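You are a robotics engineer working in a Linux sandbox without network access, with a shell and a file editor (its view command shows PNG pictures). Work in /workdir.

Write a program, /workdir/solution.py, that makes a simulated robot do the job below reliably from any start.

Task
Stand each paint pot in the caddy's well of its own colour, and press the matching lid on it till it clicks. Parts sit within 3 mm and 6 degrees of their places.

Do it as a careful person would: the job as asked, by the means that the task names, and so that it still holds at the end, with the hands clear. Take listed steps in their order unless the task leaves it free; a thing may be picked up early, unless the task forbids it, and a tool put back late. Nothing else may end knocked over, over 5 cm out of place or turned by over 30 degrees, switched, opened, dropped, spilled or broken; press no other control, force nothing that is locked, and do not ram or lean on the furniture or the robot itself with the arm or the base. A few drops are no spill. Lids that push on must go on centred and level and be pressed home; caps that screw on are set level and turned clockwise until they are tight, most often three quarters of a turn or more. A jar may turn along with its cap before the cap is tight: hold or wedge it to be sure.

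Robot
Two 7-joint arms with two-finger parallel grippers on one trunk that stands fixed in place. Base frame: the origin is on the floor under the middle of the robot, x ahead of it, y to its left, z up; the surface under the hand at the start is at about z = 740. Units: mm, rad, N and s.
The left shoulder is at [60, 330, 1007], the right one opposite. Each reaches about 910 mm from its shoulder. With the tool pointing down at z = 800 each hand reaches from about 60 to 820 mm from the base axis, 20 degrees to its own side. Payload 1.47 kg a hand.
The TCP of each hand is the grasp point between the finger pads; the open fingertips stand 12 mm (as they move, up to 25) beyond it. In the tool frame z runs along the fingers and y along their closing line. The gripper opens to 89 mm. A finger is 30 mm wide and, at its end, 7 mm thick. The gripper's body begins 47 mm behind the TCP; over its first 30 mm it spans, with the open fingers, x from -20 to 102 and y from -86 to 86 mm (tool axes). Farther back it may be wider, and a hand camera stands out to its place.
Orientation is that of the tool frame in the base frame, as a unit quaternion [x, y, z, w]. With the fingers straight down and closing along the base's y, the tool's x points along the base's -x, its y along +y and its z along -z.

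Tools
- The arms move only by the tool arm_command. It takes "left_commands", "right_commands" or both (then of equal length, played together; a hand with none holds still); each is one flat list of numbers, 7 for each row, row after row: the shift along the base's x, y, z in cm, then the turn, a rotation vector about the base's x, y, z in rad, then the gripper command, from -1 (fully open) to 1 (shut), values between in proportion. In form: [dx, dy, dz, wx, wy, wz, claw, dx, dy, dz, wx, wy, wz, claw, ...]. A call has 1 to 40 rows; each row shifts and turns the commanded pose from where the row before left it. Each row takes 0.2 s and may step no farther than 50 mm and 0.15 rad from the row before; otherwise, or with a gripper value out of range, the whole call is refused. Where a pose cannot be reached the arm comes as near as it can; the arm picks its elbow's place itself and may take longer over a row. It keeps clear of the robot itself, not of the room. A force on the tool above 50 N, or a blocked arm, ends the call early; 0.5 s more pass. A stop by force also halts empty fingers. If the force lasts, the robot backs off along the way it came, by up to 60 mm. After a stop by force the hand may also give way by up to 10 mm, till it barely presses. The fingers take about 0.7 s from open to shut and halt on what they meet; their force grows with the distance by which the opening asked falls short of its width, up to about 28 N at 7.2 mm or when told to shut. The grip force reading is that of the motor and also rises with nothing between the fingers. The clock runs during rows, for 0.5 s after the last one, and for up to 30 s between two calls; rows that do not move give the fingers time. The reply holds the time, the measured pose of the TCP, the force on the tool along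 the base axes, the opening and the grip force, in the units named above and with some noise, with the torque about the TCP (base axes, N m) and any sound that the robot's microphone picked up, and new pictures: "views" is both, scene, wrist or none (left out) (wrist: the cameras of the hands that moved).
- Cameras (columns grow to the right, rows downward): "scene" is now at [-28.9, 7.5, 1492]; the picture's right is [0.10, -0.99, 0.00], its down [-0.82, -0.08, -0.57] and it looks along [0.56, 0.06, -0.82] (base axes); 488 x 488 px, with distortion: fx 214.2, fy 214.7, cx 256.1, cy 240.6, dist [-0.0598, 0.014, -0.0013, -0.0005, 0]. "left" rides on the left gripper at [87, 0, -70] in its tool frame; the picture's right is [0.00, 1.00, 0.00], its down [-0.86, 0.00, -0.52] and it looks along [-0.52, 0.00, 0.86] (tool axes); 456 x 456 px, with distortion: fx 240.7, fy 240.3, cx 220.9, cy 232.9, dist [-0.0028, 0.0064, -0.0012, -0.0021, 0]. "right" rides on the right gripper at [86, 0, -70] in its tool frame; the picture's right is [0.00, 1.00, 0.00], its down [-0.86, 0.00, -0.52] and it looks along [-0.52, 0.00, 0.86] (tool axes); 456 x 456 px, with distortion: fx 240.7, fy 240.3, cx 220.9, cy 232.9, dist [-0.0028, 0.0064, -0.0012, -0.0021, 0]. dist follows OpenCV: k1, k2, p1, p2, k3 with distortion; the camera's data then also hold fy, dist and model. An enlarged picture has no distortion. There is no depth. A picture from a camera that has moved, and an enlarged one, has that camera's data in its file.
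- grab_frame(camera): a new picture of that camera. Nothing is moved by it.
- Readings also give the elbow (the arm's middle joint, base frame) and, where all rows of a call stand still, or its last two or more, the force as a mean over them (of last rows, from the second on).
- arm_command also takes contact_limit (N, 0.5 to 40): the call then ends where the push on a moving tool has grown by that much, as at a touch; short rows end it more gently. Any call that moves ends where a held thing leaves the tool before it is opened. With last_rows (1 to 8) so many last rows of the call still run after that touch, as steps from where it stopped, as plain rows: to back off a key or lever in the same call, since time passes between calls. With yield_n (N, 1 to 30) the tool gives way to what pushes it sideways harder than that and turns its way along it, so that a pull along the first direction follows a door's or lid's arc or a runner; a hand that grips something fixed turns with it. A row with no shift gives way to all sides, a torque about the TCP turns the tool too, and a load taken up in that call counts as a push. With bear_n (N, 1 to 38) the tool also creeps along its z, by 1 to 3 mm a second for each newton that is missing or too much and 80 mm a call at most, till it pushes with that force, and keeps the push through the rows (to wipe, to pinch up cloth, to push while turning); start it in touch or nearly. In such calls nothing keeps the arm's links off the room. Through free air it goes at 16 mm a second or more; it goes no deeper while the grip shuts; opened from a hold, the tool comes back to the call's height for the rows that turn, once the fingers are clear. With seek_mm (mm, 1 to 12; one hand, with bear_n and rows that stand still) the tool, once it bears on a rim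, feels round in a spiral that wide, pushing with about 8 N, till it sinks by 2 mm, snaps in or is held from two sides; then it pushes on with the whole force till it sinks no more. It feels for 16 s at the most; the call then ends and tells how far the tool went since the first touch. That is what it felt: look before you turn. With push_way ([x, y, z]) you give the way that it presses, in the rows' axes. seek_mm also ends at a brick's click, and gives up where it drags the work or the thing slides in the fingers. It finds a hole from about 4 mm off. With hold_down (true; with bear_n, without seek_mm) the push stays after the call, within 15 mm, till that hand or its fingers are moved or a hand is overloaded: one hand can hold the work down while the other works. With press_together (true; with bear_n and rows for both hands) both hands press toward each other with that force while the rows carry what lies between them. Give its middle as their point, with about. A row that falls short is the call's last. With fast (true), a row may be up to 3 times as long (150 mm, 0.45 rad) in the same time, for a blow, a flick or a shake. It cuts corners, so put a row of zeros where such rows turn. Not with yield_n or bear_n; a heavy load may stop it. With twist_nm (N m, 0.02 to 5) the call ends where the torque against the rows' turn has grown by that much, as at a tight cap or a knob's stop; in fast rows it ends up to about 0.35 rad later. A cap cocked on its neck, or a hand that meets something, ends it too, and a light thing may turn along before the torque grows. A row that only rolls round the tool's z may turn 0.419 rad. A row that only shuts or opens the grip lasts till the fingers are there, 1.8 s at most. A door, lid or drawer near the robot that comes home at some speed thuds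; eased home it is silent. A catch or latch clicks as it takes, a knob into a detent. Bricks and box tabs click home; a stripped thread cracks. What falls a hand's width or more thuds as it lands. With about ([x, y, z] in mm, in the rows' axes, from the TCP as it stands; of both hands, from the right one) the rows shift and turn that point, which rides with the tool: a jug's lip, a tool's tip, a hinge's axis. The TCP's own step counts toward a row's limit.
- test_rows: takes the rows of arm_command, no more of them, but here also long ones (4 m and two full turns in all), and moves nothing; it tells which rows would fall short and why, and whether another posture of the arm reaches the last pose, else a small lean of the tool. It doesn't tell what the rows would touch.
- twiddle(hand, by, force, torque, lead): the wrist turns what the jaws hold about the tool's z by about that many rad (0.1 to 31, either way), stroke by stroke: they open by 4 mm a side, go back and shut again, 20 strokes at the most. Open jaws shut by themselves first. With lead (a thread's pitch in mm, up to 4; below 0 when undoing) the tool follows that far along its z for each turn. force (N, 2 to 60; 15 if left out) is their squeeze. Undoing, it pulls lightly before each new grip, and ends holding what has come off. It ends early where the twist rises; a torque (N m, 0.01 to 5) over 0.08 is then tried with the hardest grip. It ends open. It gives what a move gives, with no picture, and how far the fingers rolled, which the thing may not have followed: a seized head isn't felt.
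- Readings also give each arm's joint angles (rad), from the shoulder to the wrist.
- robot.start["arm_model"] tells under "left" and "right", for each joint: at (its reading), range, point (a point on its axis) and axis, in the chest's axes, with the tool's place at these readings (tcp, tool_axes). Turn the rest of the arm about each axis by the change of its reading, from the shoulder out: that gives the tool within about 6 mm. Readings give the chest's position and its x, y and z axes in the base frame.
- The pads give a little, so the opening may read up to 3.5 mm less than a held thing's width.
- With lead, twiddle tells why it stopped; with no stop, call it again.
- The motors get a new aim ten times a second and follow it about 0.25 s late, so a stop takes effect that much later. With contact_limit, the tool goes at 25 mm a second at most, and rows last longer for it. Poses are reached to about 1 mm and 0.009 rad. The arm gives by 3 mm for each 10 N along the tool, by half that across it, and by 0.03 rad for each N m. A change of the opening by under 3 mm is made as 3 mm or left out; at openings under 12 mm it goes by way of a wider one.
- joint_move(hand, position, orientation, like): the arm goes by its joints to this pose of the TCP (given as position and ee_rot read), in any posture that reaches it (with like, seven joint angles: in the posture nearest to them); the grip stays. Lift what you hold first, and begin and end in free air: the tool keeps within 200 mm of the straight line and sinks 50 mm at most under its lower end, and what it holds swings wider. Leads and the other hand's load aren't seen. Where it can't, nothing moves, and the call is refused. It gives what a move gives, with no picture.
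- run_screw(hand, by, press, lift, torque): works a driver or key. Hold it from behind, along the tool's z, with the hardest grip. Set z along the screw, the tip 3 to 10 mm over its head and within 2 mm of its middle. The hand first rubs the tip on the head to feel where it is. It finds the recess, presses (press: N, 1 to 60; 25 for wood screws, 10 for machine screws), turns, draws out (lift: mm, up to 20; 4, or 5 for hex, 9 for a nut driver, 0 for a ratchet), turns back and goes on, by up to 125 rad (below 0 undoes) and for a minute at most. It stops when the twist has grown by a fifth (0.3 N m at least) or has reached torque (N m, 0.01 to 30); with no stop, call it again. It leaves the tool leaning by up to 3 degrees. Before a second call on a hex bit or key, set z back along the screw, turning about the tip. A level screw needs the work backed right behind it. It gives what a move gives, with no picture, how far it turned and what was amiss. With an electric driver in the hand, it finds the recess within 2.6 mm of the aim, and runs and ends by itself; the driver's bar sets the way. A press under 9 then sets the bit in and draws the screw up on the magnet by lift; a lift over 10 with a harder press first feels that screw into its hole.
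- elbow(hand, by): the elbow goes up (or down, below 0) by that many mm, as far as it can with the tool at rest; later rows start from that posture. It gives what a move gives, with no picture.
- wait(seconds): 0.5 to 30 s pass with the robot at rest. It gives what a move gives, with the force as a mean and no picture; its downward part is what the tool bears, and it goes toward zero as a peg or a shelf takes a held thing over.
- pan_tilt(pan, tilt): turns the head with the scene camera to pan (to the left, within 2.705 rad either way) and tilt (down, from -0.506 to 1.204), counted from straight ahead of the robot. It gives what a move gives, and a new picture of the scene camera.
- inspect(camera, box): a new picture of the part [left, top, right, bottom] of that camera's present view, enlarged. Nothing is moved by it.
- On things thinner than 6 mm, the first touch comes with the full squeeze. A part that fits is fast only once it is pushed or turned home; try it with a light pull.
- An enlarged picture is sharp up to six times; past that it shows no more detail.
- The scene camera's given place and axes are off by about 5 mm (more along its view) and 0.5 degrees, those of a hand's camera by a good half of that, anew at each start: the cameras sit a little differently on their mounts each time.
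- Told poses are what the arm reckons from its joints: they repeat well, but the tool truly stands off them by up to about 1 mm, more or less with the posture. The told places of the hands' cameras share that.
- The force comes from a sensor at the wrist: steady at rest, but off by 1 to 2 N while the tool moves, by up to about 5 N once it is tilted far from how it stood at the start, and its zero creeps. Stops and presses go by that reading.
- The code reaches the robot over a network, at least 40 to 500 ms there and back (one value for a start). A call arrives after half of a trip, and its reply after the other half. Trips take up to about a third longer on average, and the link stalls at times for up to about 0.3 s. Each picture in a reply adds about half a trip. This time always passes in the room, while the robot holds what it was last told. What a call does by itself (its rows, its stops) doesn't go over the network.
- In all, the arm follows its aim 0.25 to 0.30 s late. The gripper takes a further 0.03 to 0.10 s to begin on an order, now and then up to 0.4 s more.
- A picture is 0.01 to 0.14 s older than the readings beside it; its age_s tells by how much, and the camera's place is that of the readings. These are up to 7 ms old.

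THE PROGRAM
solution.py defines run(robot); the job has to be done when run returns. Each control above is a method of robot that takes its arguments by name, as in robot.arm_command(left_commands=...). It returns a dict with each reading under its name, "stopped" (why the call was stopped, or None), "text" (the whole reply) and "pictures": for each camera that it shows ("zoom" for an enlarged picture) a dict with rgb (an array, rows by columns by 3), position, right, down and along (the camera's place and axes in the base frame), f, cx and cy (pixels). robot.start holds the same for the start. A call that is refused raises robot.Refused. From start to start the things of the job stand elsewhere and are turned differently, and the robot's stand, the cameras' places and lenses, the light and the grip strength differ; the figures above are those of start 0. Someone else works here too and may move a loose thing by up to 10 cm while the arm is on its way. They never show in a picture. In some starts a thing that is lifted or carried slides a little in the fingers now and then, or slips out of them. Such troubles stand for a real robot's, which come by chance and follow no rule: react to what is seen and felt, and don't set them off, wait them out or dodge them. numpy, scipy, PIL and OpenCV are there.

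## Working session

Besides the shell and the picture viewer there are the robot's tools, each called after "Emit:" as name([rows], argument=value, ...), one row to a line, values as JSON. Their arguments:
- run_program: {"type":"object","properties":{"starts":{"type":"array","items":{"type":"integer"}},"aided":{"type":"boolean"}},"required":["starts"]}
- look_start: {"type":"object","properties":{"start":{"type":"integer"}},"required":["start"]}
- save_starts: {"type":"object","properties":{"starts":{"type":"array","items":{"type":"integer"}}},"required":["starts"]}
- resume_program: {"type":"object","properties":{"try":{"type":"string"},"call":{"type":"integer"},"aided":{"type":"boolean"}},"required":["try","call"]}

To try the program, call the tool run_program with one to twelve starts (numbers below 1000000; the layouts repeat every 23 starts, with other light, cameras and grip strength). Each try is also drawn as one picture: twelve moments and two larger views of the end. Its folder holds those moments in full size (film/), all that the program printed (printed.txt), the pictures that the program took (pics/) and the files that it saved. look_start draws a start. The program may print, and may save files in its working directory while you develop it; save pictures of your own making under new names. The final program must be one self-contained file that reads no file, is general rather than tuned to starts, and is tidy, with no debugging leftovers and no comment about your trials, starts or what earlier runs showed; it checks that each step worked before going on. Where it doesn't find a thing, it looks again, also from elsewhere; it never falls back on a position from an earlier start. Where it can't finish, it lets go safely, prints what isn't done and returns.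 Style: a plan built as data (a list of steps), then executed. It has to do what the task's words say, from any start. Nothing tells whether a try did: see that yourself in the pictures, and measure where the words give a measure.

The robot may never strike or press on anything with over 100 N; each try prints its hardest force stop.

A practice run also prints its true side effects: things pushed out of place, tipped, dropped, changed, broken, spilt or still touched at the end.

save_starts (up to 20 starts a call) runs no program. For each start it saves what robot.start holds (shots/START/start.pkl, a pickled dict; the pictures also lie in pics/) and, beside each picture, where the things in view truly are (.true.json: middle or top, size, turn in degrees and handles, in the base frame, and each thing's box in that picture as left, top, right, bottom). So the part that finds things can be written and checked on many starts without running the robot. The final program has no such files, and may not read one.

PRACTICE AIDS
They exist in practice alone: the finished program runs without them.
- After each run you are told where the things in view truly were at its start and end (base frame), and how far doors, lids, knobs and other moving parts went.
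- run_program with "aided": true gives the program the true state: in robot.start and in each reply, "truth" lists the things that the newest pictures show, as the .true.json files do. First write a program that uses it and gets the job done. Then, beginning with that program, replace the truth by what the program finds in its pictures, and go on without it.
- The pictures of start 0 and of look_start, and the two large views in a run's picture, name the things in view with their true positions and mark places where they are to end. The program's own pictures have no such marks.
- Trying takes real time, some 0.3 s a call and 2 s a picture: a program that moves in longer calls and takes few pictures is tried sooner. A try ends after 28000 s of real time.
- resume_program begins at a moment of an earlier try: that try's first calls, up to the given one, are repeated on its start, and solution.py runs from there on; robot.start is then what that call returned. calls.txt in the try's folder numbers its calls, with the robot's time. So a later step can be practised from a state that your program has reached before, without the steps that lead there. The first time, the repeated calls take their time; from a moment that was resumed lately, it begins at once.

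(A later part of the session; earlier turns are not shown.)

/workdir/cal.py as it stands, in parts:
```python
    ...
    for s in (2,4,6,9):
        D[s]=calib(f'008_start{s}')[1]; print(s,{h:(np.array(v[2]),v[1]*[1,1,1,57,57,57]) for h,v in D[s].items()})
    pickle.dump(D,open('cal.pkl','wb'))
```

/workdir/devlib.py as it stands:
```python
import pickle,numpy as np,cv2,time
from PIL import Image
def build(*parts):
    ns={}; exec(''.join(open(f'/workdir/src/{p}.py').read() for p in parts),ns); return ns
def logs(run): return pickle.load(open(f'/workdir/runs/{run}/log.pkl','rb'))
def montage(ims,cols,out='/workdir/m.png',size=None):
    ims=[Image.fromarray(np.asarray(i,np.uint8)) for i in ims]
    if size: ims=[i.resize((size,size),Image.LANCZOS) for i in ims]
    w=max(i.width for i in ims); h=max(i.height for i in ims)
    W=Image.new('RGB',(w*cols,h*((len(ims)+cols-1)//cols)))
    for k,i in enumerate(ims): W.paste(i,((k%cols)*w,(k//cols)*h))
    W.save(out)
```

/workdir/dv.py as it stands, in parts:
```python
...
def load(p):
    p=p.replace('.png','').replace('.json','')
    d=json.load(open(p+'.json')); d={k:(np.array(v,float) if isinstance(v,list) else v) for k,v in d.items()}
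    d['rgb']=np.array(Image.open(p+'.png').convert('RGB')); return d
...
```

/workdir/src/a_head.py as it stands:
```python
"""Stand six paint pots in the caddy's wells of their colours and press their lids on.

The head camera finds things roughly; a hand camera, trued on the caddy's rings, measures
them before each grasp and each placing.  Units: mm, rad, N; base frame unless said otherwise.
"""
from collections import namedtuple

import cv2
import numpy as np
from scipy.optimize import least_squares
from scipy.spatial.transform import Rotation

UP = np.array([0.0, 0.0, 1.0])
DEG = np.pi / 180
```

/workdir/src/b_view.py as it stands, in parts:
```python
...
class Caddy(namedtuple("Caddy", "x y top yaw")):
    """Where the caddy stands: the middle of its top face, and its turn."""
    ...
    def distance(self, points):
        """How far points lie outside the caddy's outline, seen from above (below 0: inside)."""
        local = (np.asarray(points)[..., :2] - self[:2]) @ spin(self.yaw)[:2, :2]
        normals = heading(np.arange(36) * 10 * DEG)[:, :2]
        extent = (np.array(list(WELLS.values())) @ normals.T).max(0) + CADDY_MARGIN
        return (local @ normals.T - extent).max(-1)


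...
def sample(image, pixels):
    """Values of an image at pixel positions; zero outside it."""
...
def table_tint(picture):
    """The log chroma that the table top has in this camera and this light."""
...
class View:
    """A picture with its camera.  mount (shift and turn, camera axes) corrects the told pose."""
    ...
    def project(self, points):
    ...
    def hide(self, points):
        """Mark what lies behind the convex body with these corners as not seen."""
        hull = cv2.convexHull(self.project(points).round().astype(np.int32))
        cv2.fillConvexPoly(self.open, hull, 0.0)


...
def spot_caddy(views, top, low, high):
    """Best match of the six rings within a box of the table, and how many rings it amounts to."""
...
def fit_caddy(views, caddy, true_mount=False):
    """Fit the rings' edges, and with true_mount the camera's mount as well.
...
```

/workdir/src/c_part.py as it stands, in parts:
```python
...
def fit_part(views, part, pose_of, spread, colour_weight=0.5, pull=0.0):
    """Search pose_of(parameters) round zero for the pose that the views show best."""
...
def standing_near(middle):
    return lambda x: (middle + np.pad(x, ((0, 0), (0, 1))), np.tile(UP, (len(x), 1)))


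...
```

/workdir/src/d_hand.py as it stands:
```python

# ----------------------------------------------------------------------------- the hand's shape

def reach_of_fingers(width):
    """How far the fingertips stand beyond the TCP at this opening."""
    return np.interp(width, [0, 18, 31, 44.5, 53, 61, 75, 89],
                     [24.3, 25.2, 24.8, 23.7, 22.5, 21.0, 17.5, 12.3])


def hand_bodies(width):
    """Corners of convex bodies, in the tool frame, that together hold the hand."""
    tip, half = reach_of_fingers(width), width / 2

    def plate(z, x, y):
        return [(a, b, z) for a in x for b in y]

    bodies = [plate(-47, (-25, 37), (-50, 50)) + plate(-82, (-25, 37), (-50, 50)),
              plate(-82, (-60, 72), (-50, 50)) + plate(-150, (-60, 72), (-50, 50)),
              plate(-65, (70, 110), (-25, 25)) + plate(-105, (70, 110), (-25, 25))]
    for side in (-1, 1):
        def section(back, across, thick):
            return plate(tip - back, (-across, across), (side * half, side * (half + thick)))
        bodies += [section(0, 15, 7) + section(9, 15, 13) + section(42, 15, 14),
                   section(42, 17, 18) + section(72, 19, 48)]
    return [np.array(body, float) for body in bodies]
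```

```bash
cd /workdir && cat > src/e_arm.py <<'E'

# ----------------------------------------------------------------------------- the arms

class Setback(Exception):
    """A step didn't go as planned and has to be begun again."""


class Pose(namedtuple("Pose", "position tool")):
    """The TCP and the tool's axes (columns)."""

    def shifted(self, shift):
        return Pose(self.position + shift, self.tool)

    def raised(self, rise):
        return self.shifted(rise * UP)

    def place(self, local):
        return local @ self.tool.T + self.position

    def local(self, points):
        return (points - self.position) @ self.tool


def lean(azimuth, tilt):
    """Tool axes: camera on the side of azimuth, fingers tilted that way from straight down."""
    return Rotation.from_euler("ZYX", [azimuth, -tilt, np.pi]).as_matrix()


class Arm:
    def __init__(self, robot, side):
        self.robot, self.side, self.reply = robot, side, robot.start
        self.shoulder = np.add(robot.start["chest position"], robot.start["arm_model"][side]["point"][0])
        self.opening = 89.0
        self.tint, self.mount = None, np.zeros(6)

    def reading(self, name):
        return np.array(self.reply[f"{self.side}_{name}"], float)

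    @property
    def pose(self):
        return Pose(self.reading("position"), Rotation.from_quat(self.reading("ee_rot")).as_matrix())

    @property
    def rest(self):
        return Pose(self.shoulder * (1, 1.45, 1) + (270, 0, -57), lean(0, 0))

    def facing(self, point):
        return np.arctan2(point[1] - self.shoulder[1], point[0] - self.shoulder[0])

    def reaches(self, pose):
        """Whether the wrist stays well inside the arm's range."""
        along = pose.tool[:, 2]
        span = self.shoulder - (pose.position - 247 * along)
        axial = span @ along
        return 230 < np.hypot(axial, np.linalg.norm(span - axial * along) - 76) < 625

    def move(self, *poses, opening=None, step=45.0, still=0, **options):
        """Go through the poses in straight lines; tells whether no stop ended the move early."""
        self.opening = self.opening if opening is None else opening
        claw = 1 - 2 * self.opening / 89
        rows, last = [], self.pose
        for pose in poses:
            shift = pose.position - last.position
            turn = Rotation.from_matrix(pose.tool @ last.tool.T).as_rotvec()
            count = int(max(np.linalg.norm(shift) / step, np.linalg.norm(turn) / 0.14)) + 1
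            rows += [[*shift / count / 10, *turn / count, claw]] * count
            last = pose
        rows += [[0] * 6 + [claw]] * max(still, not rows)
        for first in range(0, len(rows), 40):
            commands = {f"{self.side}_commands": np.ravel(rows[first:first + 40]).tolist()}
            self.reply = self.robot.arm_command(**commands, **options)
            if self.reply["stopped"]:
                return False
        return True
E
cat > dev_survey.py <<'E'

import pickle
def run(robot):
    arms=[Arm(robot,s) for s in('left','right')]
    for a in arms:
        a.move(Pose((a.pose.position+a.rest.position)/2,lean(-np.sign(a.shoulder[1])*np.pi/2,0)),a.rest)
    r=robot.pan_tilt(pan=0,tilt=0.85); T={t['name']:t for t in r['truth']}
    whole=View(r['pictures']['scene'],(0,0)); P=[r['pictures']['scene']]
    for xs in ((270,640),(580,970)):
        for ys in((-600,-170),(-230,230),(170,600)):
            px=whole.project(np.array([(x,y,740.) for x in xs for y in ys])); lo,hi=px.min(0),px.max(0); half=(hi-lo).max()/2; c=np.clip((lo+hi)/2,half,whole.size-half)
            r=robot.inspect(camera='scene',box=np.r_[c-half,c+half].astype(int).tolist()); P.append(r['pictures']['zoom']); T.update({t['name']:t for t in r['truth']})
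    pickle.dump((P,T),open('log.pkl','wb'))
    if 0: print(list(r))
    r=robot.grab_frame(camera='left'); print('left_position' in r, r['text'][:100])
E
cat src/a_head.py src/b_view.py src/c_part.py src/d_hand.py src/e_arm.py dev_survey.py > solution.py
```

```text
(no output)
```

Emit:
run_program(starts=[0,1,3,5,7,8], aided=true)

```text
start 0: the program ran to its end; ended at 16 s after 10 calls; force stops 0; side effects: none; picture: runs/009_start0/film.png
truly, at the start (base frame, mm): paint caddy middle [429.0, 52.0, 753.0], turned 171.0 degrees; red paint pot middle [760.0, 290.0, 759.0], turned -22.0 degrees; orange paint pot middle [673.0, 83.0, 759.0], turned 155.0 degrees; yellow paint pot middle [694.0, 384.0, 759.0], turned 83.0 degrees; green paint pot middle [594.0, 399.0, 759.0], turned 44.0 degrees; blue paint pot middle [644.0, 238.0, 759.0], turned -79.0 degrees; purple paint pot middle [714.0, 154.0, 759.0], turned 156.0 degrees; red pot lid middle [741.0, -131.0, 746.0], turned -177.0 degrees; orange pot lid middle [637.0, -157.0, 746.0], turned 21.0 degrees; yellow pot lid middle [646.0, -70.0, 746.0], turned -95.0 degrees; green pot lid middle [560.0, -241.0, 746.0], turned 166.0 degrees; blue pot lid middle [718.0, -231.0, 746.0], turned 52.0 degrees; purple pot lid middle [444.0, -132.0, 746.0], turned -47.0 degrees
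truly, at the end (base frame, mm): paint caddy middle [429.0, 52.0, 753.0], turned 171.0 degrees; red paint pot middle [760.0, 290.0, 759.0], turned -22.0 degrees; orange paint pot middle [673.0, 83.0, 759.0], turned 155.0 degrees; yellow paint pot middle [694.0, 384.0, 759.0], turned 83.0 degrees; green paint pot middle [594.0, 399.0, 759.0], turned 44.0 degrees; blue paint pot middle [644.0, 238.0, 759.0], turned -79.0 degrees; purple paint pot middle [714.0, 154.0, 759.0], turned 156.0 degrees; red pot lid middle [741.0, -131.0, 746.0], turned -177.0 degrees; orange pot lid middle [637.0, -157.0, 746.0], turned 21.0 degrees; yellow pot lid middle [646.0, -70.0, 746.0], turned -95.0 degrees; green pot lid middle [560.0, -241.0, 746.0], turned 166.0 degrees; blue pot lid middle [718.0, -231.0, 746.0], turned 52.0 degrees; purple pot lid middle [444.0, -132.0, 746.0], turned -47.0 degrees; painted ladybird middle [537.0, 520.0, 750.0], turned -90.0 degrees; pink daisy head middle [538.0, 605.0, 751.0], turned -90.0 degrees; red rose head middle [630.0, 521.0, 752.0], turned -90.0 degrees
False taken

start 1: the program ran to its end; ended at 17 s after 10 calls; force stops 0; side effects: none; picture: runs/009_start1/film.png
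truly, at the start (base frame, mm): paint caddy middle [627.0, -44.0, 753.0], turned -98.0 degrees; red paint pot middle [641.0, 211.0, 759.0], turned 77.0 degrees; orange paint pot middle [773.0, 221.0, 759.0], turned -57.0 degrees; yellow paint pot middle [483.0, 258.0, 759.0], turned -43.0 degrees; green paint pot middle [513.0, 166.0, 759.0], turned -123.0 degrees; blue paint pot middle [781.0, 6.0, 759.0], turned 111.0 degrees; purple paint pot middle [623.0, 318.0, 759.0], turned 3.0 degrees; red pot lid middle [429.0, -314.0, 746.0], turned -21.0 degrees; orange pot lid middle [724.0, -266.0, 746.0], turned 6.0 degrees; yellow pot lid middle [514.0, -271.0, 746.0], turned -133.0 degrees; green pot lid middle [439.0, -130.0, 746.0], turned -14.0 degrees; blue pot lid middle [815.0, -318.0, 746.0], turned -22.0 degrees; purple pot lid middle [450.0, 26.0, 746.0], turned 53.0 degrees; painted ladybird middle [537.0, 420.0, 750.0], turned -90.0 degrees; red rose head middle [630.0, 421.0, 752.0], turned -90.0 degrees
truly, at the end (base frame, mm): paint caddy middle [627.0, -44.0, 753.0], turned -98.0 degrees; red paint pot middle [641.0, 211.0, 759.0], turned 77.0 degrees; orange paint pot middle [773.0, 221.0, 759.0], turned -57.0 degrees; yellow paint pot middle [483.0, 258.0, 759.0], turned -43.0 degrees; green paint pot middle [513.0, 166.0, 759.0], turned -123.0 degrees; blue paint pot middle [781.0, 6.0, 759.0], turned 111.0 degrees; purple paint pot middle [623.0, 318.0, 759.0], turned 3.0 degrees; red pot lid middle [429.0, -314.0, 746.0], turned -21.0 degrees; orange pot lid middle [724.0, -266.0, 746.0], turned 6.0 degrees; yellow pot lid middle [514.0, -271.0, 746.0], turned -133.0 degrees; green pot lid middle [439.0, -130.0, 746.0], turned -14.0 degrees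; blue pot lid middle [815.0, -318.0, 746.0], turned -22.0 degrees; purple pot lid middle [450.0, 26.0, 746.0], turned 53.0 degrees; pink daisy head middle [538.0, 505.0, 751.0], turned -90.0 degrees; painted ladybird middle [537.0, 420.0, 750.0], turned -90.0 degrees; leaf pair middle [533.0, 600.0, 746.0], turned 9.0 degrees
False taken

start 3: the program ran to its end; ended at 13 s after 10 calls; force stops 0; side effects: none; picture: runs/009_start3/film.png
truly, at the start (base frame, mm): paint caddy middle [705.0, -16.0, 753.0], turned -86.0 degrees; red paint pot middle [509.0, 81.0, 759.0], turned 164.0 degrees; orange paint pot middle [589.0, 186.0, 759.0], turned -135.0 degrees; yellow paint pot middle [665.0, 219.0, 759.0], turned 5.0 degrees; green paint pot middle [473.0, -19.0, 759.0], turned -48.0 degrees; blue paint pot middle [447.0, 180.0, 759.0], turned -180.0 degrees; purple paint pot middle [474.0, 284.0, 759.0], turned -72.0 degrees; red pot lid middle [675.0, -254.0, 746.0], turned -87.0 degrees; orange pot lid middle [757.0, -213.0, 746.0], turned -30.0 degrees; yellow pot lid middle [533.0, -301.0, 746.0], turned 47.0 degrees; green pot lid middle [558.0, -179.0, 746.0], turned -127.0 degrees; blue pot lid middle [568.0, -28.0, 746.0], turned 133.0 degrees; purple pot lid middle [591.0, -375.0, 746.0], turned 59.0 degrees; painted ladybird middle [537.0, 420.0, 750.0], turned -90.0 degrees; red rose head middle [630.0, 421.0, 752.0], turned -90.0 degrees
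truly, at the end (base frame, mm): paint caddy middle [705.0, -16.0, 753.0], turned -86.0 degrees; red paint pot middle [509.0, 81.0, 759.0], turned 164.0 degrees; orange paint pot middle [589.0, 186.0, 759.0], turned -135.0 degrees; yellow paint pot middle [665.0, 219.0, 759.0], turned 5.0 degrees; green paint pot middle [473.0, -19.0, 759.0], turned -48.0 degrees; blue paint pot middle [447.0, 180.0, 759.0], turned -180.0 degrees; purple paint pot middle [474.0, 284.0, 759.0], turned -72.0 degrees; red pot lid middle [675.0, -254.0, 746.0], turned -87.0 degrees; orange pot lid middle [757.0, -213.0, 746.0], turned -30.0 degrees; yellow pot lid middle [533.0, -301.0, 746.0], turned 47.0 degrees; green pot lid middle [558.0, -179.0, 746.0], turned -127.0 degrees; blue pot lid middle [568.0, -28.0, 746.0], turned 133.0 degrees; purple pot lid middle [591.0, -375.0, 746.0], turned 59.0 degrees; pink daisy head middle [538.0, 505.0, 751.0], turned -90.0 degrees; painted ladybird middle [537.0, 420.0, 750.0], turned -90.0 degrees; leaf pair middle [533.0, 600.0, 746.0], turned 9.0 degrees
False taken

start 5: the program ran to its end; ended at 11 s after 10 calls; force stops 0; side effects: none; picture: runs/009_start5/film.png
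truly, at the start (base frame, mm): paint caddy middle [654.0, -39.0, 753.0], turned -2.0 degrees; red paint pot middle [722.0, 203.0, 759.0], turned 52.0 degrees; orange paint pot middle [714.0, 307.0, 759.0], turned -48.0 degrees; yellow paint pot middle [586.0, 140.0, 759.0], turned -128.0 degrees; green paint pot middle [593.0, 274.0, 759.0], turned 89.0 degrees; blue paint pot middle [470.0, 355.0, 759.0], turned 121.0 degrees; purple paint pot middle [406.0, 92.0, 759.0], turned 163.0 degrees; red pot lid middle [687.0, -225.0, 746.0], turned 103.0 degrees; orange pot lid middle [639.0, -301.0, 746.0], turned -140.0 degrees; yellow pot lid middle [549.0, -220.0, 746.0], turned -153.0 degrees; green pot lid middle [420.0, -56.0, 746.0], turned 154.0 degrees; blue pot lid middle [368.0, -203.0, 746.0], turned 64.0 degrees; purple pot lid middle [725.0, 113.0, 746.0], turned -115.0 degrees; leaf pair middle [533.0, 600.0, 746.0], turned 9.0 degrees; leaf pair middle [533.0, 665.0, 746.0], turned -4.0 degrees; pink daisy head middle [538.0, 505.0, 751.0], turned -90.0 degrees
truly, at the end (base frame, mm): paint caddy middle [654.0, -39.0, 753.0], turned -2.0 degrees; red paint pot middle [722.0, 203.0, 759.0], turned 52.0 degrees; orange paint pot middle [714.0, 307.0, 759.0], turned -48.0 degrees; yellow paint pot middle [586.0, 140.0, 759.0], turned -128.0 degrees; green paint pot middle [593.0, 274.0, 759.0], turned 89.0 degrees; purple paint pot middle [406.0, 92.0, 759.0], turned 163.0 degrees; red pot lid middle [687.0, -225.0, 746.0], turned 103.0 degrees; orange pot lid middle [639.0, -301.0, 746.0], turned -140.0 degrees; yellow pot lid middle [549.0, -220.0, 746.0], turned -153.0 degrees; green pot lid middle [420.0, -56.0, 746.0], turned 154.0 degrees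; blue pot lid middle [368.0, -203.0, 746.0], turned 64.0 degrees; purple pot lid middle [725.0, 113.0, 746.0], turned -115.0 degrees; pink daisy head middle [538.0, 505.0, 751.0], turned -90.0 degrees; leaf pair middle [533.0, 600.0, 746.0], turned 9.0 degrees; painted ladybird middle [537.0, 420.0, 750.0], turned -90.0 degrees; leaf pair middle [533.0, 665.0, 746.0], turned -4.0 degrees
False taken

start 7: the program ran to its end; ended at 17 s after 10 calls; force stops 0; side effects: none; picture: runs/009_start7/film.png
truly, at the start (base frame, mm): paint caddy middle [611.0, 120.0, 753.0], turned -87.0 degrees; red paint pot middle [792.0, 409.0, 759.0], turned -79.0 degrees; orange paint pot middle [383.0, 185.0, 759.0], turned 40.0 degrees; yellow paint pot middle [771.0, 344.0, 759.0], turned 64.0 degrees; green paint pot middle [449.0, 159.0, 759.0], turned 140.0 degrees; blue paint pot middle [585.0, 314.0, 759.0], turned 62.0 degrees; purple paint pot middle [736.0, 204.0, 759.0], turned -86.0 degrees; red pot lid middle [777.0, -77.0, 746.0], turned 156.0 degrees; orange pot lid middle [539.0, -148.0, 746.0], turned -106.0 degrees; yellow pot lid middle [465.0, 30.0, 746.0], turned 166.0 degrees; green pot lid middle [445.0, -127.0, 746.0], turned -169.0 degrees; blue pot lid middle [604.0, -182.0, 746.0], turned 88.0 degrees; purple pot lid middle [468.0, -267.0, 746.0], turned 175.0 degrees
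truly, at the end (base frame, mm): paint caddy middle [611.0, 120.0, 753.0], turned -87.0 degrees; red paint pot middle [792.0, 409.0, 759.0], turned -79.0 degrees; orange paint pot middle [383.0, 185.0, 759.0], turned 40.0 degrees; yellow paint pot middle [771.0, 344.0, 759.0], turned 64.0 degrees; green paint pot middle [449.0, 159.0, 759.0], turned 140.0 degrees; blue paint pot middle [585.0, 314.0, 759.0], turned 62.0 degrees; purple paint pot middle [736.0, 204.0, 759.0], turned -86.0 degrees; red pot lid middle [777.0, -77.0, 746.0], turned 156.0 degrees; orange pot lid middle [539.0, -148.0, 746.0], turned -106.0 degrees; yellow pot lid middle [465.0, 30.0, 746.0], turned 166.0 degrees; green pot lid middle [445.0, -127.0, 746.0], turned -169.0 degrees; blue pot lid middle [604.0, -182.0, 746.0], turned 88.0 degrees; purple pot lid middle [468.0, -267.0, 746.0], turned 175.0 degrees; painted ladybird middle [537.0, 520.0, 750.0], turned -90.0 degrees; pink daisy head middle [538.0, 605.0, 751.0], turned -90.0 degrees; red rose head middle [630.0, 521.0, 752.0], turned -90.0 degrees
False taken

start 8: the program ran to its end; ended at 14 s after 10 calls; force stops 0; side effects: none; picture: runs/009_start8/film.png
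truly, at the start (base frame, mm): paint caddy middle [658.0, 180.0, 753.0], turned -90.0 degrees; red paint pot middle [414.0, 411.0, 759.0], turned -106.0 degrees; orange paint pot middle [491.0, 92.0, 759.0], turned 82.0 degrees; yellow paint pot middle [778.0, 145.0, 759.0], turned 106.0 degrees; green paint pot middle [522.0, 152.0, 759.0], turned -94.0 degrees; blue paint pot middle [625.0, 508.0, 759.0], turned 148.0 degrees; purple paint pot middle [415.0, 102.0, 759.0], turned 107.0 degrees; red pot lid middle [555.0, -193.0, 746.0], turned 28.0 degrees; orange pot lid middle [662.0, -99.0, 746.0], turned -150.0 degrees; yellow pot lid middle [585.0, -65.0, 746.0], turned 115.0 degrees; green pot lid middle [470.0, 10.0, 746.0], turned -153.0 degrees; blue pot lid middle [734.0, -161.0, 746.0], turned 7.0 degrees; purple pot lid middle [622.0, -198.0, 746.0], turned 94.0 degrees
truly, at the end (base frame, mm): paint caddy middle [658.0, 180.0, 753.0], turned -90.0 degrees; red paint pot middle [414.0, 411.0, 759.0], turned -106.0 degrees; orange paint pot middle [491.0, 92.0, 759.0], turned 82.0 degrees; yellow paint pot middle [778.0, 145.0, 759.0], turned 106.0 degrees; green paint pot middle [522.0, 152.0, 759.0], turned -94.0 degrees; blue paint pot middle [625.0, 508.0, 759.0], turned 148.0 degrees; purple paint pot middle [415.0, 102.0, 759.0], turned 107.0 degrees; red pot lid middle [555.0, -193.0, 746.0], turned 28.0 degrees; orange pot lid middle [662.0, -99.0, 746.0], turned -150.0 degrees; yellow pot lid middle [585.0, -65.0, 746.0], turned 115.0 degrees; green pot lid middle [470.0, 10.0, 746.0], turned -153.0 degrees; blue pot lid middle [734.0, -161.0, 746.0], turned 7.0 degrees; purple pot lid middle [622.0, -198.0, 746.0], turned 94.0 degrees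; painted ladybird middle [537.0, 620.0, 750.0], turned -90.0 degrees; red rose head middle [630.0, 621.0, 752.0], turned -90.0 degrees; yellow daisy head middle [628.0, 705.0, 751.0], turned -90.0 degrees
False taken
```

```bash
cd /workdir && cat > t7.py <<'E'
from cal import *
ims=[]
PAL={'red':(255,0,0),'orange':(255,128,0),'yellow':(255,255,0),'green':(0,200,0),'blue':(0,0,255),'purple':(160,0,200),'table':(60,100,100),'wood':(160,120,60),'grey':(200,200,200)}
for s in (0,1,3,5,7,8):
    P,T=logs(f'009_start{s}'); tints=[table_tint(p) for p in P[1:]]; print(np.array(tints).T,[p['f'] for p in P],P[1]['rgb'].shape)
    V=[View(p,np.median(tints,0)) for p in P[1:]]
    g=np.stack(np.meshgrid(np.arange(1050,200,-2.),np.arange(700,-700,-2.),[740.],indexing='ij'),-1)[:,:,0]
    px=np.array([v.project(g) for v in V]); k=abs(px-V[0].size/2).max(-1).argmin(0)
    rgb=sum(sample(v.rgb,p)*(k==i)[...,None] for i,(v,p) in enumerate(zip(V,px)))
    cl=sum(sample(sum(v.masks[n][...,None]*np.float32(c) for n,c in PAL.items()),p)*(k==i)[...,None] for i,(v,p) in enumerate(zip(V,px)))
    if s in(1,3,5): ims+=[rgb,cl]
montage(ims,2)
E
python t7.py
```

```text
[[-0.15 -0.16 -0.17 -0.16 -0.17 -0.18]
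 [-0.08 -0.1  -0.11 -0.08 -0.1  -0.11]] [214.2, 789.9, 807.0, 786.1, 1010.5, 1015.9, 1013.2] (488, 488, 3)
[[-0.15 -0.16 -0.16 -0.15 -0.16 -0.16]
 [-0.07 -0.09 -0.09 -0.06 -0.08 -0.09]] [271.6, 787.5, 807.5, 785.0, 1009.8, 1027.5, 1011.9] (488, 488, 3)
[[-0.22 -0.23 -0.24 -0.22 -0.23 -0.24]
 [-0.14 -0.16 -0.17 -0.14 -0.16 -0.17]] [207.4, 784.3, 807.0, 785.9, 1009.6, 1024.4, 1011.4] (488, 488, 3)
[[-0.16 -0.18 -0.18 -0.17 -0.18 -0.18]
 [-0.08 -0.1  -0.11 -0.07 -0.09 -0.1 ]] [210.1, 787.5, 804.2, 789.6, 1011.2, 1016.7, 1004.0] (488, 488, 3)
[[-0.12 -0.13 -0.14 -0.13 -0.13 -0.14]
 [-0.01 -0.03 -0.04 -0.01 -0.02 -0.04]] [256.4, 788.0, 801.3, 784.9, 1008.3, 1025.5, 1010.5] (488, 488, 3)
[[-0.21 -0.22 -0.22 -0.22 -0.22 -0.23]
 [-0.14 -0.15 -0.16 -0.15 -0.15 -0.17]] [250.8, 786.7, 805.4, 783.9, 1003.4, 1020.0, 1014.7] (488, 488, 3)
```

View /workdir/m.png

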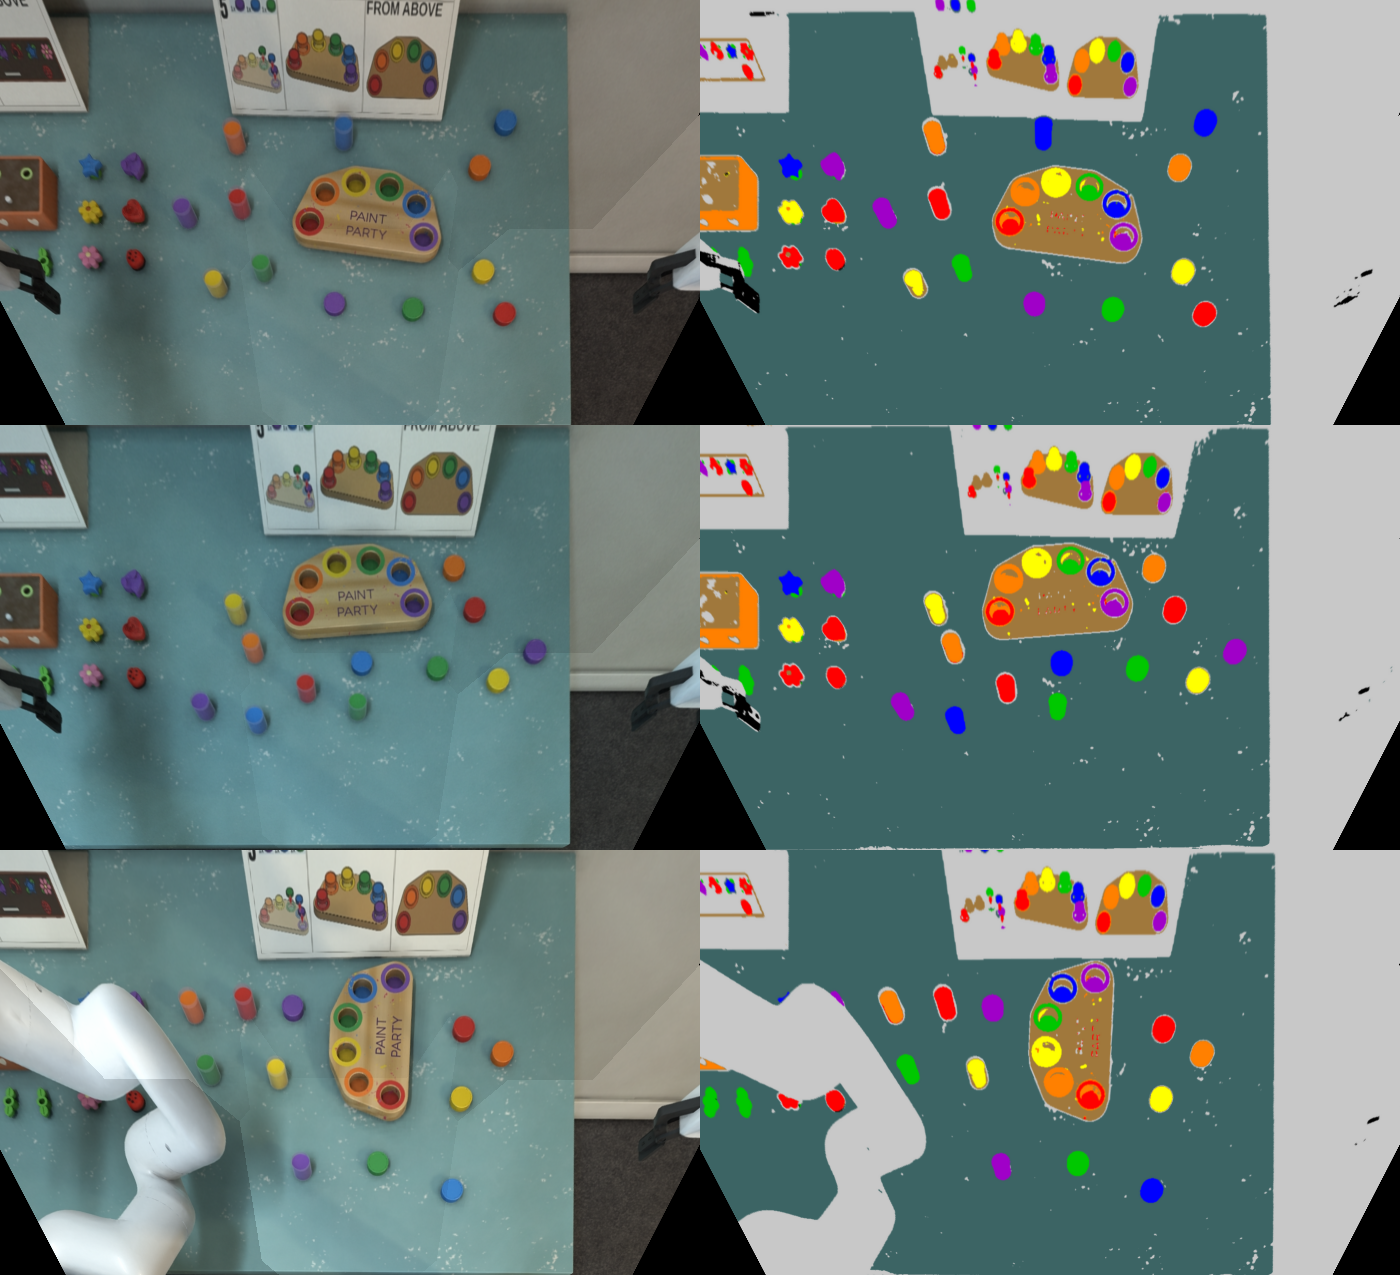

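```bash
cd /workdir && python - <<'E'
import pickle,numpy as np
np.set_printoptions(precision=2,suppress=True,linewidth=200)
for s in range(26):
    r=pickle.load(open(f'shots/{s}/start.pkl','rb')); print(s,np.array(r['left_joint angles']),np.round(r['left_elbow']),np.array(r['right_joint angles']),np.round(r['right_elbow']))
E
grep -h "joint" runs/00[3-7]*/printed.txt | head -8 | cut -c1-300
```

```text
0 [ 1.03 -0.65 -0.57  2.14 -0.33  1.57 -2.58] [  10.  467. 1267.] [ 0.53 -0.07  0.    2.06  0.    1.16 -2.62] [  88. -314. 1303.]
1 [ 1.24 -0.49 -0.7   2.04 -0.31  1.49 -2.51] [  59.  438. 1284.] [ 0.79 -0.28 -0.13  1.98 -0.04  1.44 -2.48] [  44. -356. 1303.]
2 [ 0.69 -0.27 -0.25  2.14 -0.07  1.27 -2.68] [  45.  359. 1303.] [ 1.43 -0.47 -0.88  2.19 -0.37  1.28 -2.43] [  86. -438. 1283.]
3 [ 1.18 -0.27 -0.64  2.01 -0.16  1.35 -2.56] [  75.  376. 1301.] [ 1.33 -0.68 -0.76  2.17 -0.45  1.5  -2.42] [  58. -488. 1259.]
4 [ 0.69 -0.18 -0.23  2.16 -0.04  1.16 -2.66] [  65.  341. 1304.] [ 1.64 -0.73 -0.97  2.02 -0.59  1.59 -2.33] [ 116. -500. 1245.]
5 [-0.7  -0.25 -0.06  2.2  -0.01  1.2   2.4 ] [  41.  318. 1304.] [ 1.37 -0.6  -0.78  2.09 -0.41  1.51 -2.43] [  69. -470. 1270.]
6 [ 0.7  -0.22 -0.23  2.   -0.05  1.35 -2.65] [  57.  348. 1304.] [ 1.14 -0.64 -0.8   2.26 -0.45  1.38 -2.6 ] [  34. -478. 1264.]
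7 [ 1.05 -0.54 -0.57  2.08 -0.28  1.52 -2.58] [  30.  441. 1281.] [ 0.53 -0.09  0.    1.91  0.    1.32 -2.61] [  83. -317. 1304.]
8 [ 1.   -0.53 -0.67  2.27 -0.33  1.32 -2.65] [  27.  441. 1281.] [ 0.64 -0.11 -0.13  2.06 -0.02  1.19 -2.63] [  79. -325. 1304.]
9 [ 0.66 -0.34 -0.26  2.07 -0.09  1.41 -2.71] [  28.  372. 1300.] [ 1.04 -0.44 -0.38  2.1  -0.16  1.46 -2.43] [  36. -409. 1293.]
10 [ 0.65 -0.38 -0.26  2.05 -0.1   1.46 -2.72] [  19.  377. 1298.] [ 1.45 -0.49 -0.85  2.08 -0.37  1.41 -2.42] [  86. -442. 1282.]
11 [ 0.68 -0.3  -0.26  2.2  -0.08  1.23 -2.69] [  40.  364. 1302.] [ 1.02 -0.47 -0.37  2.11 -0.17  1.48 -2.44] [  30. -416. 1290.]
12 [ 0.66 -0.38 -0.29  2.24 -0.11  1.27 -2.72] [  20.  380. 1298.] [ 1.4  -0.56 -0.79  2.05 -0.39  1.51 -2.43] [  76. -458. 1275.]
13 [ 1.08 -0.47 -0.58  2.05 -0.25  1.5  -2.58] [  41.  426. 1288.] [ 0.92 -0.16 -0.42  2.12 -0.07  1.17 -2.61] [  78. -342. 1304.]
14 [ 0.65 -0.19  0.03  1.93  0.01  1.41 -2.46] [  55.  331. 1305.] [ 1.29 -0.74 -0.75  2.23 -0.48  1.5  -2.42] [  49. -502. 1249.]
15 [ 0.66 -0.4  -0.29  2.23 -0.11  1.3  -2.72] [  15.  384. 1296.] [ 1.45 -0.36 -0.9   2.15 -0.3   1.23 -2.46] [  93. -407. 1293.]
16 [ 1.33 -0.49 -0.94  2.16 -0.41  1.31 -2.58] [  74.  448. 1280.] [ 1.09 -0.2  -0.58  2.11 -0.12  1.21 -2.58] [  78. -358. 1303.]
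17 [ 0.92 -0.65 -0.51  2.16 -0.3   1.57 -2.63] [  -5.  458. 1267.] [ 0.74 -0.15 -0.24  2.   -0.04  1.28 -2.62] [  74. -334. 1304.]
18 [ 0.7  -0.12 -0.2   2.11 -0.03  1.15 -2.63] [  79.  328. 1304.] [ 1.53 -0.8  -0.87  2.01 -0.58  1.69 -2.38] [  93. -518. 1236.]
19 [ 0.7  -0.19 -0.23  2.09 -0.04  1.24 -2.65] [  65.  342. 1304.] [ 1.44 -0.51 -0.84  2.07 -0.37  1.44 -2.43] [  84. -446. 1280.]
20 [ 0.47 -0.08  0.04  2.07  0.    1.15 -2.63] [  84.  315. 1303.] [ 1.42 -0.48 -0.86  2.15 -0.37  1.33 -2.43] [  84. -440. 1283.]
21 [ 0.64 -0.41 -0.26  2.06 -0.1   1.48 -2.74] [  12.  383. 1296.] [ 0.63 -0.12 -0.12  1.94 -0.02  1.31 -2.62] [  78. -325. 1304.]
22 [ 0.69 -0.22 -0.24  2.17 -0.06  1.19 -2.67] [  56.  349. 1304.] [-1.09  0.55  1.63  1.92 -0.57  1.3  -2.42] [ 176. -439. 1258.]
23 [ 0.67 -0.22 -0.4   2.2  -0.09  1.15 -2.83] [  58.  357. 1303.] [ 0.11  0.12  0.39  1.68 -0.05  1.35 -2.63] [ 140. -301. 1292.]
24 [ 0.67 -0.33 -0.27  2.2  -0.09  1.26 -2.7 ] [  32.  370. 1301.] [ 1.06 -0.37 -0.38  2.04 -0.14  1.45 -2.42] [  47. -393. 1298.]
25 [ 0.91 -0.18 -0.4   2.04 -0.07  1.27 -2.61] [  74.  346. 1304.] [-1.34  0.41  1.66  1.95 -0.43  1.25 -2.67] [ 136. -426. 1278.]
dict_keys(['stopped', 'text', 'clock', 'left_position', 'left_ee_rot', 'left_contact_force', 'left_wrist_torque', 'left_width', 'left_grip_force', 'left_joint angles', 'left_elbow', 'right_position', 'right_ee_rot', 'right_contact_force', 'right_wrist_torque', 'right_width', 'right_grip_force', 'rig
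left_joint angles: [0.941, -0.707, -0.789, 2.358, -0.489, 1.354, -2.74]
right_joint angles: [0.525, -0.07, 0.002, 2.058, 0.0, 1.155, -2.615]
left joints allow a turn about the tool's z of: [1.047, -6.283]
left_joint angles: [0.939, -0.709, -0.785, 2.36, -0.49, 1.354, -2.738]
right_joint angles: [0.654, 0.312, 0.127, 1.838, -0.045, 0.995, -2.34]
right joints allow a turn about the tool's z of: [5.585, -0.698]
left_joint angles: [0.939, -0.709, -0.785, 2.36, -0.49, 1.354, -2.738]
```

```bash
cd /workdir && cat >> src/c_part.py <<'E'


def plane_grid(low, high, height, step):
    xs, ys = (np.arange(a, b, step) for a, b in zip(low, high))
    return np.stack(np.meshgrid(xs, ys, [height], indexing="ij"), -1)[:, :, 0]


def seen_from_above(views, grid, name):
    """Where the views show this paint or background, laid out on a level grid."""
    pixels = [view.project(grid) for view in views]
    return np.max([sample(v.masks[name] * v.open, p) for v, p in zip(views, pixels)], 0)


def patches(views, colour, height, low, high):
    """Middles of the part-sized patches of a colour that have some table top round them."""
    grid = plane_grid(low, high, height, 3.0)
    paint = cv2.GaussianBlur(seen_from_above(views, grid, colour), (0, 0), 3)
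    table = cv2.GaussianBlur(seen_from_above(views, grid, "table"), (0, 0), 8)
    return grid[(paint == cv2.dilate(paint, np.ones((11, 11)))) & (paint > 0.4) & (table > 0.08)]


def most_central(views, point):
    return min(views, key=lambda view: abs(view.project(point) - view.size / 2).max())
E
cat > t8.py <<'E'
from cal import *
res={'pot':[],'lid':[]}
def things(T): return {n:np.array(t['centre']) for n,t in T.items() if n!='leaflet'}
for s in (0,1,3,5,7,8):
    P,T=logs(f'009_start{s}'); tint=np.median([table_tint(p) for p in P[1:]],0)
    t0=time.time(); V=[View(p,tint) for p in P[1:]]
    c,n=spot_caddy(V,766,(300,-350),(850,400)); c2,_,ag=fit_caddy(V,c); tr=T['paint caddy']
    print(s,np.array(c2)*[1,1,1,57.3],tr['centre'],tr['yaw'],round(n,1),ag)
    for col in COLOURS:
        for kind in('pot','lid'):
            p=Part(col,kind); z=740+SHAPES[kind].height/2
            F=[fit_part([most_central(V,q)],p,standing_near(q),[8,8]) for q in patches(V,col,z,(250,-620),(980,620)) if c2.distance(q)>0]
            t=T.get(col+(' paint pot' if kind=='pot' else ' pot lid'))
            if t is None: continue
            t=np.array(t['centre']); good=[f for f in F if np.linalg.norm(f.middle-t)<20]; bad=[f for f in F if np.linalg.norm(f.middle-t)>=20]
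            sc=lambda f:f.edge+.5*f.colour
            g=max(good,key=sc) if good else None; b=max(bad,key=sc) if bad else None
            res[kind].append([s,COLOURS.index(col),*((g.middle-t)[:2].tolist()+[g.edge,g.colour] if g else [np.nan]*4),*([b.edge,b.colour,sc(g)-sc(b) if g else np.nan] if b else [np.nan]*3)])
    print(time.time()-t0)
for k in res:
    A=np.array(res[k]); print(k); print('err',np.nanmax(abs(A[:,2:4]),0),'true min',np.nanmin(A[:,4:6],0),'false max',np.nanmax(A[:,6:8],0)); print(A[np.argsort(np.nan_to_num(A[:,8],nan=-1))[:10]])
E
python t8.py
```

```text
0 [436.3   54.26 766.   171.36] [429.0, 52.0, 753.0] 171.0 5.1 309
4.226537227630615
1 [614.67 -37.14 766.   262.41] [627.0, -44.0, 753.0] -98.0 5.1 893
4.5917205810546875
3 [706.26  -9.49 766.   274.39] [705.0, -16.0, 753.0] -86.0 5.3 817
4.530632019042969
5 [655.38 -37.6  766.   357.63] [654.0, -39.0, 753.0] -2.0 5.3 704
3.7568182945251465
7 [618.35 122.84 766.   272.55] [611.0, 120.0, 753.0] -87.0 5.2 737
4.125444650650024
8 [661.95 176.69 766.   269.96] [658.0, 180.0, 753.0] -90.0 5.4 981
4.026471376419067
pot
err [14.43 13.56] true min [0.46 0.38] false max [0.57 0.7 ]
[[  5.     4.      nan    nan    nan    nan   0.37   0.68    nan]
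 [  5.     3.     4.51   3.61   0.53   0.79   0.36   0.7    0.21]
 [  8.     2.     6.38  -3.83   0.72   0.38   0.47   0.41   0.23]
 [  7.     2.    10.52   7.     0.67   0.56   0.42   0.58   0.24]
 [  3.     2.     2.32   6.23   0.63   0.55   0.43   0.45   0.24]
 [  1.     2.   -11.37   4.97   0.7    0.39   0.42   0.44   0.25]
 [  1.     3.    -9.99   6.23   0.53   0.82   0.33   0.67   0.28]
 [  7.     3.     6.54   2.19   0.54   0.82   0.33   0.63   0.31]
 [  1.     5.   -12.79   5.64   0.5    0.94   0.33   0.66   0.32]
 [  0.     2.    12.88  13.56   0.68   0.58   0.4    0.43   0.36]]
lid
err [16.21 10.76] true min [0.61 0.9 ] false max [0.67 0.75]
[[  5.     4.    -1.75   2.59   0.68   0.95    nan    nan    nan]
 [  0.     0.    13.     2.01   0.71   0.97   0.67   0.62   0.21]
 [  0.     5.     5.67   0.66   0.64   0.93   0.5    0.75   0.24]
 [  1.     5.   -11.01   5.73   0.61   0.98   0.49   0.74   0.24]
 [  3.     5.     1.39   9.34   0.61   0.99   0.48   0.74   0.26]
 [  8.     0.     0.71  -6.25   0.7    0.98   0.65   0.56   0.26]
 [  7.     5.     4.52  -3.26   0.66   0.94   0.49   0.75   0.27]
 [  7.     0.     8.7   -1.61   0.71   0.98   0.59   0.65   0.28]
 [  8.     5.     2.95  -5.87   0.69   0.95   0.53   0.69   0.29]
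 [  0.     2.    10.14   1.52   0.73   0.99   0.58   0.67   0.31]]
```

```bash
cd /workdir && cat > t9.py <<'E'
from cal import *
D=pickle.load(open('cal.pkl','rb')); res={'pot':[],'lid':[]}; bad={'pot':[],'lid':[]}
for s in (2,4,6,9):
    for e in logs(f'008_start{s}'):
        if e['label']!='pre': continue
        h=e['hand']; v=View(e['pic'],*D[s][h][:2]); Q=Rotation.from_quat(e['pose'][1]).as_matrix()
        for B in hand_bodies(e['width']): v.hide(B@Q.T+e['pose'][0]) if B[:,0].max()<50 else 0
        T=e['truth']; t0=np.array(T[e['name']]['centre']); tr=T['paint caddy']; cad=Caddy(*tr['centre'][:2],766,tr['yaw']*DEG)
        for col in COLOURS:
            for kind in('pot','lid'):
                p=Part(col,kind); z=740+SHAPES[kind].height/2; t=np.array(T[col+(' paint pot' if kind=='pot' else ' pot lid')]['centre'])
                for q in patches([v],col,z,t0[:2]-150,t0[:2]+150):
                    if cad.distance(q)<0: continue
                    f=fit_part([v],p,standing_near(q),[8,8]); d=np.linalg.norm(f.middle-t)
                    near=min(T,key=lambda n:np.linalg.norm(np.array(T[n]['centre'])-f.middle))
                    row=(round(f.edge+.5*f.colour,2),round(f.edge,2),round(f.colour,2),s,col,near,round(d,1),round(np.linalg.norm(t-t0)))
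                    (res if d<15 else bad)[kind].append(tuple(float(x) if isinstance(x,np.floating) else x for x in row))
for k in res:
    print(k,len(res[k]),len(bad[k]))
    for r in sorted(res[k])[:7]: print('  true',r)
    for r in sorted(bad[k])[::-1][:7]: print('  false',r)
E
time python t9.py
```

```text
pot 52 82
  true (0.61, 0.29, 0.62, 2, 'green', 'green paint pot', 2.1, 172)
  true (0.65, 0.33, 0.63, 9, 'blue', 'blue paint pot', 1.6, 152)
  true (0.72, 0.35, 0.73, 9, 'purple', 'purple paint pot', 2.5, 165)
  true (0.85, 0.48, 0.75, 6, 'green', 'green paint pot', 1.4, 69)
  true (0.86, 0.52, 0.69, 2, 'green', 'green paint pot', 0.8, 165)
  true (0.89, 0.46, 0.85, 4, 'green', 'green paint pot', 1.6, 101)
  true (0.9, 0.51, 0.77, 2, 'green', 'green paint pot', 1.7, 74)
  false (1.06, 0.69, 0.73, 2, 'yellow', 'yellow pot lid', 707.9, 710)
  false (1.05, 0.65, 0.79, 6, 'yellow', 'yellow pot lid', 274.9, 278)
  false (1.05, 0.59, 0.9, 9, 'orange', 'orange pot lid', 338.0, 340)
  false (1.01, 0.61, 0.78, 6, 'orange', 'orange pot lid', 469.6, 471)
  false (0.99, 0.68, 0.62, 2, 'orange', 'orange pot lid', 379.5, 380)
  false (0.99, 0.67, 0.64, 9, 'yellow', 'yellow pot lid', 168.7, 171)
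  false (0.96, 0.59, 0.74, 2, 'red', 'red pot lid', 352.3, 353)
lid 55 68
  true (0.42, 0.23, 0.38, 4, 'blue', 'blue pot lid', 1.8, 185)
  true (0.88, 0.55, 0.65, 9, 'yellow', 'yellow pot lid', 1.8, 198)
  true (0.91, 0.54, 0.73, 6, 'blue', 'blue pot lid', 0.7, 125)
  true (1.0, 0.52, 0.96, 6, 'green', 'green pot lid', 1.8, 93)
  true (1.03, 0.54, 0.99, 6, 'purple', 'purple pot lid', 1.5, 136)
  true (1.03, 0.56, 0.94, 2, 'green', 'green pot lid', 1.8, 148)
  true (1.04, 0.55, 0.97, 9, 'green', 'green pot lid', 2.3, 152)
  false (1.15, 0.7, 0.91, 4, 'blue', 'blue paint pot', 537.1, 537)
  false (1.07, 0.73, 0.69, 4, 'yellow', 'yellow paint pot', 407.8, 413)
  false (1.05, 0.63, 0.84, 4, 'green', 'green paint pot', 634.3, 631)
  false (1.05, 0.61, 0.89, 4, 'purple', 'purple paint pot', 404.7, 406)
  false (1.03, 0.57, 0.9, 4, 'green', 'green paint pot', 629.8, 586)
  false (1.01, 0.74, 0.54, 2, 'red', 'painted ladybird', 674.4, 533)
  false (1.01, 0.63, 0.75, 6, 'orange', 'orange paint pot', 454.3, 456)
real	0m24.162s
user	0m23.750s
sys	0m0.467s
```

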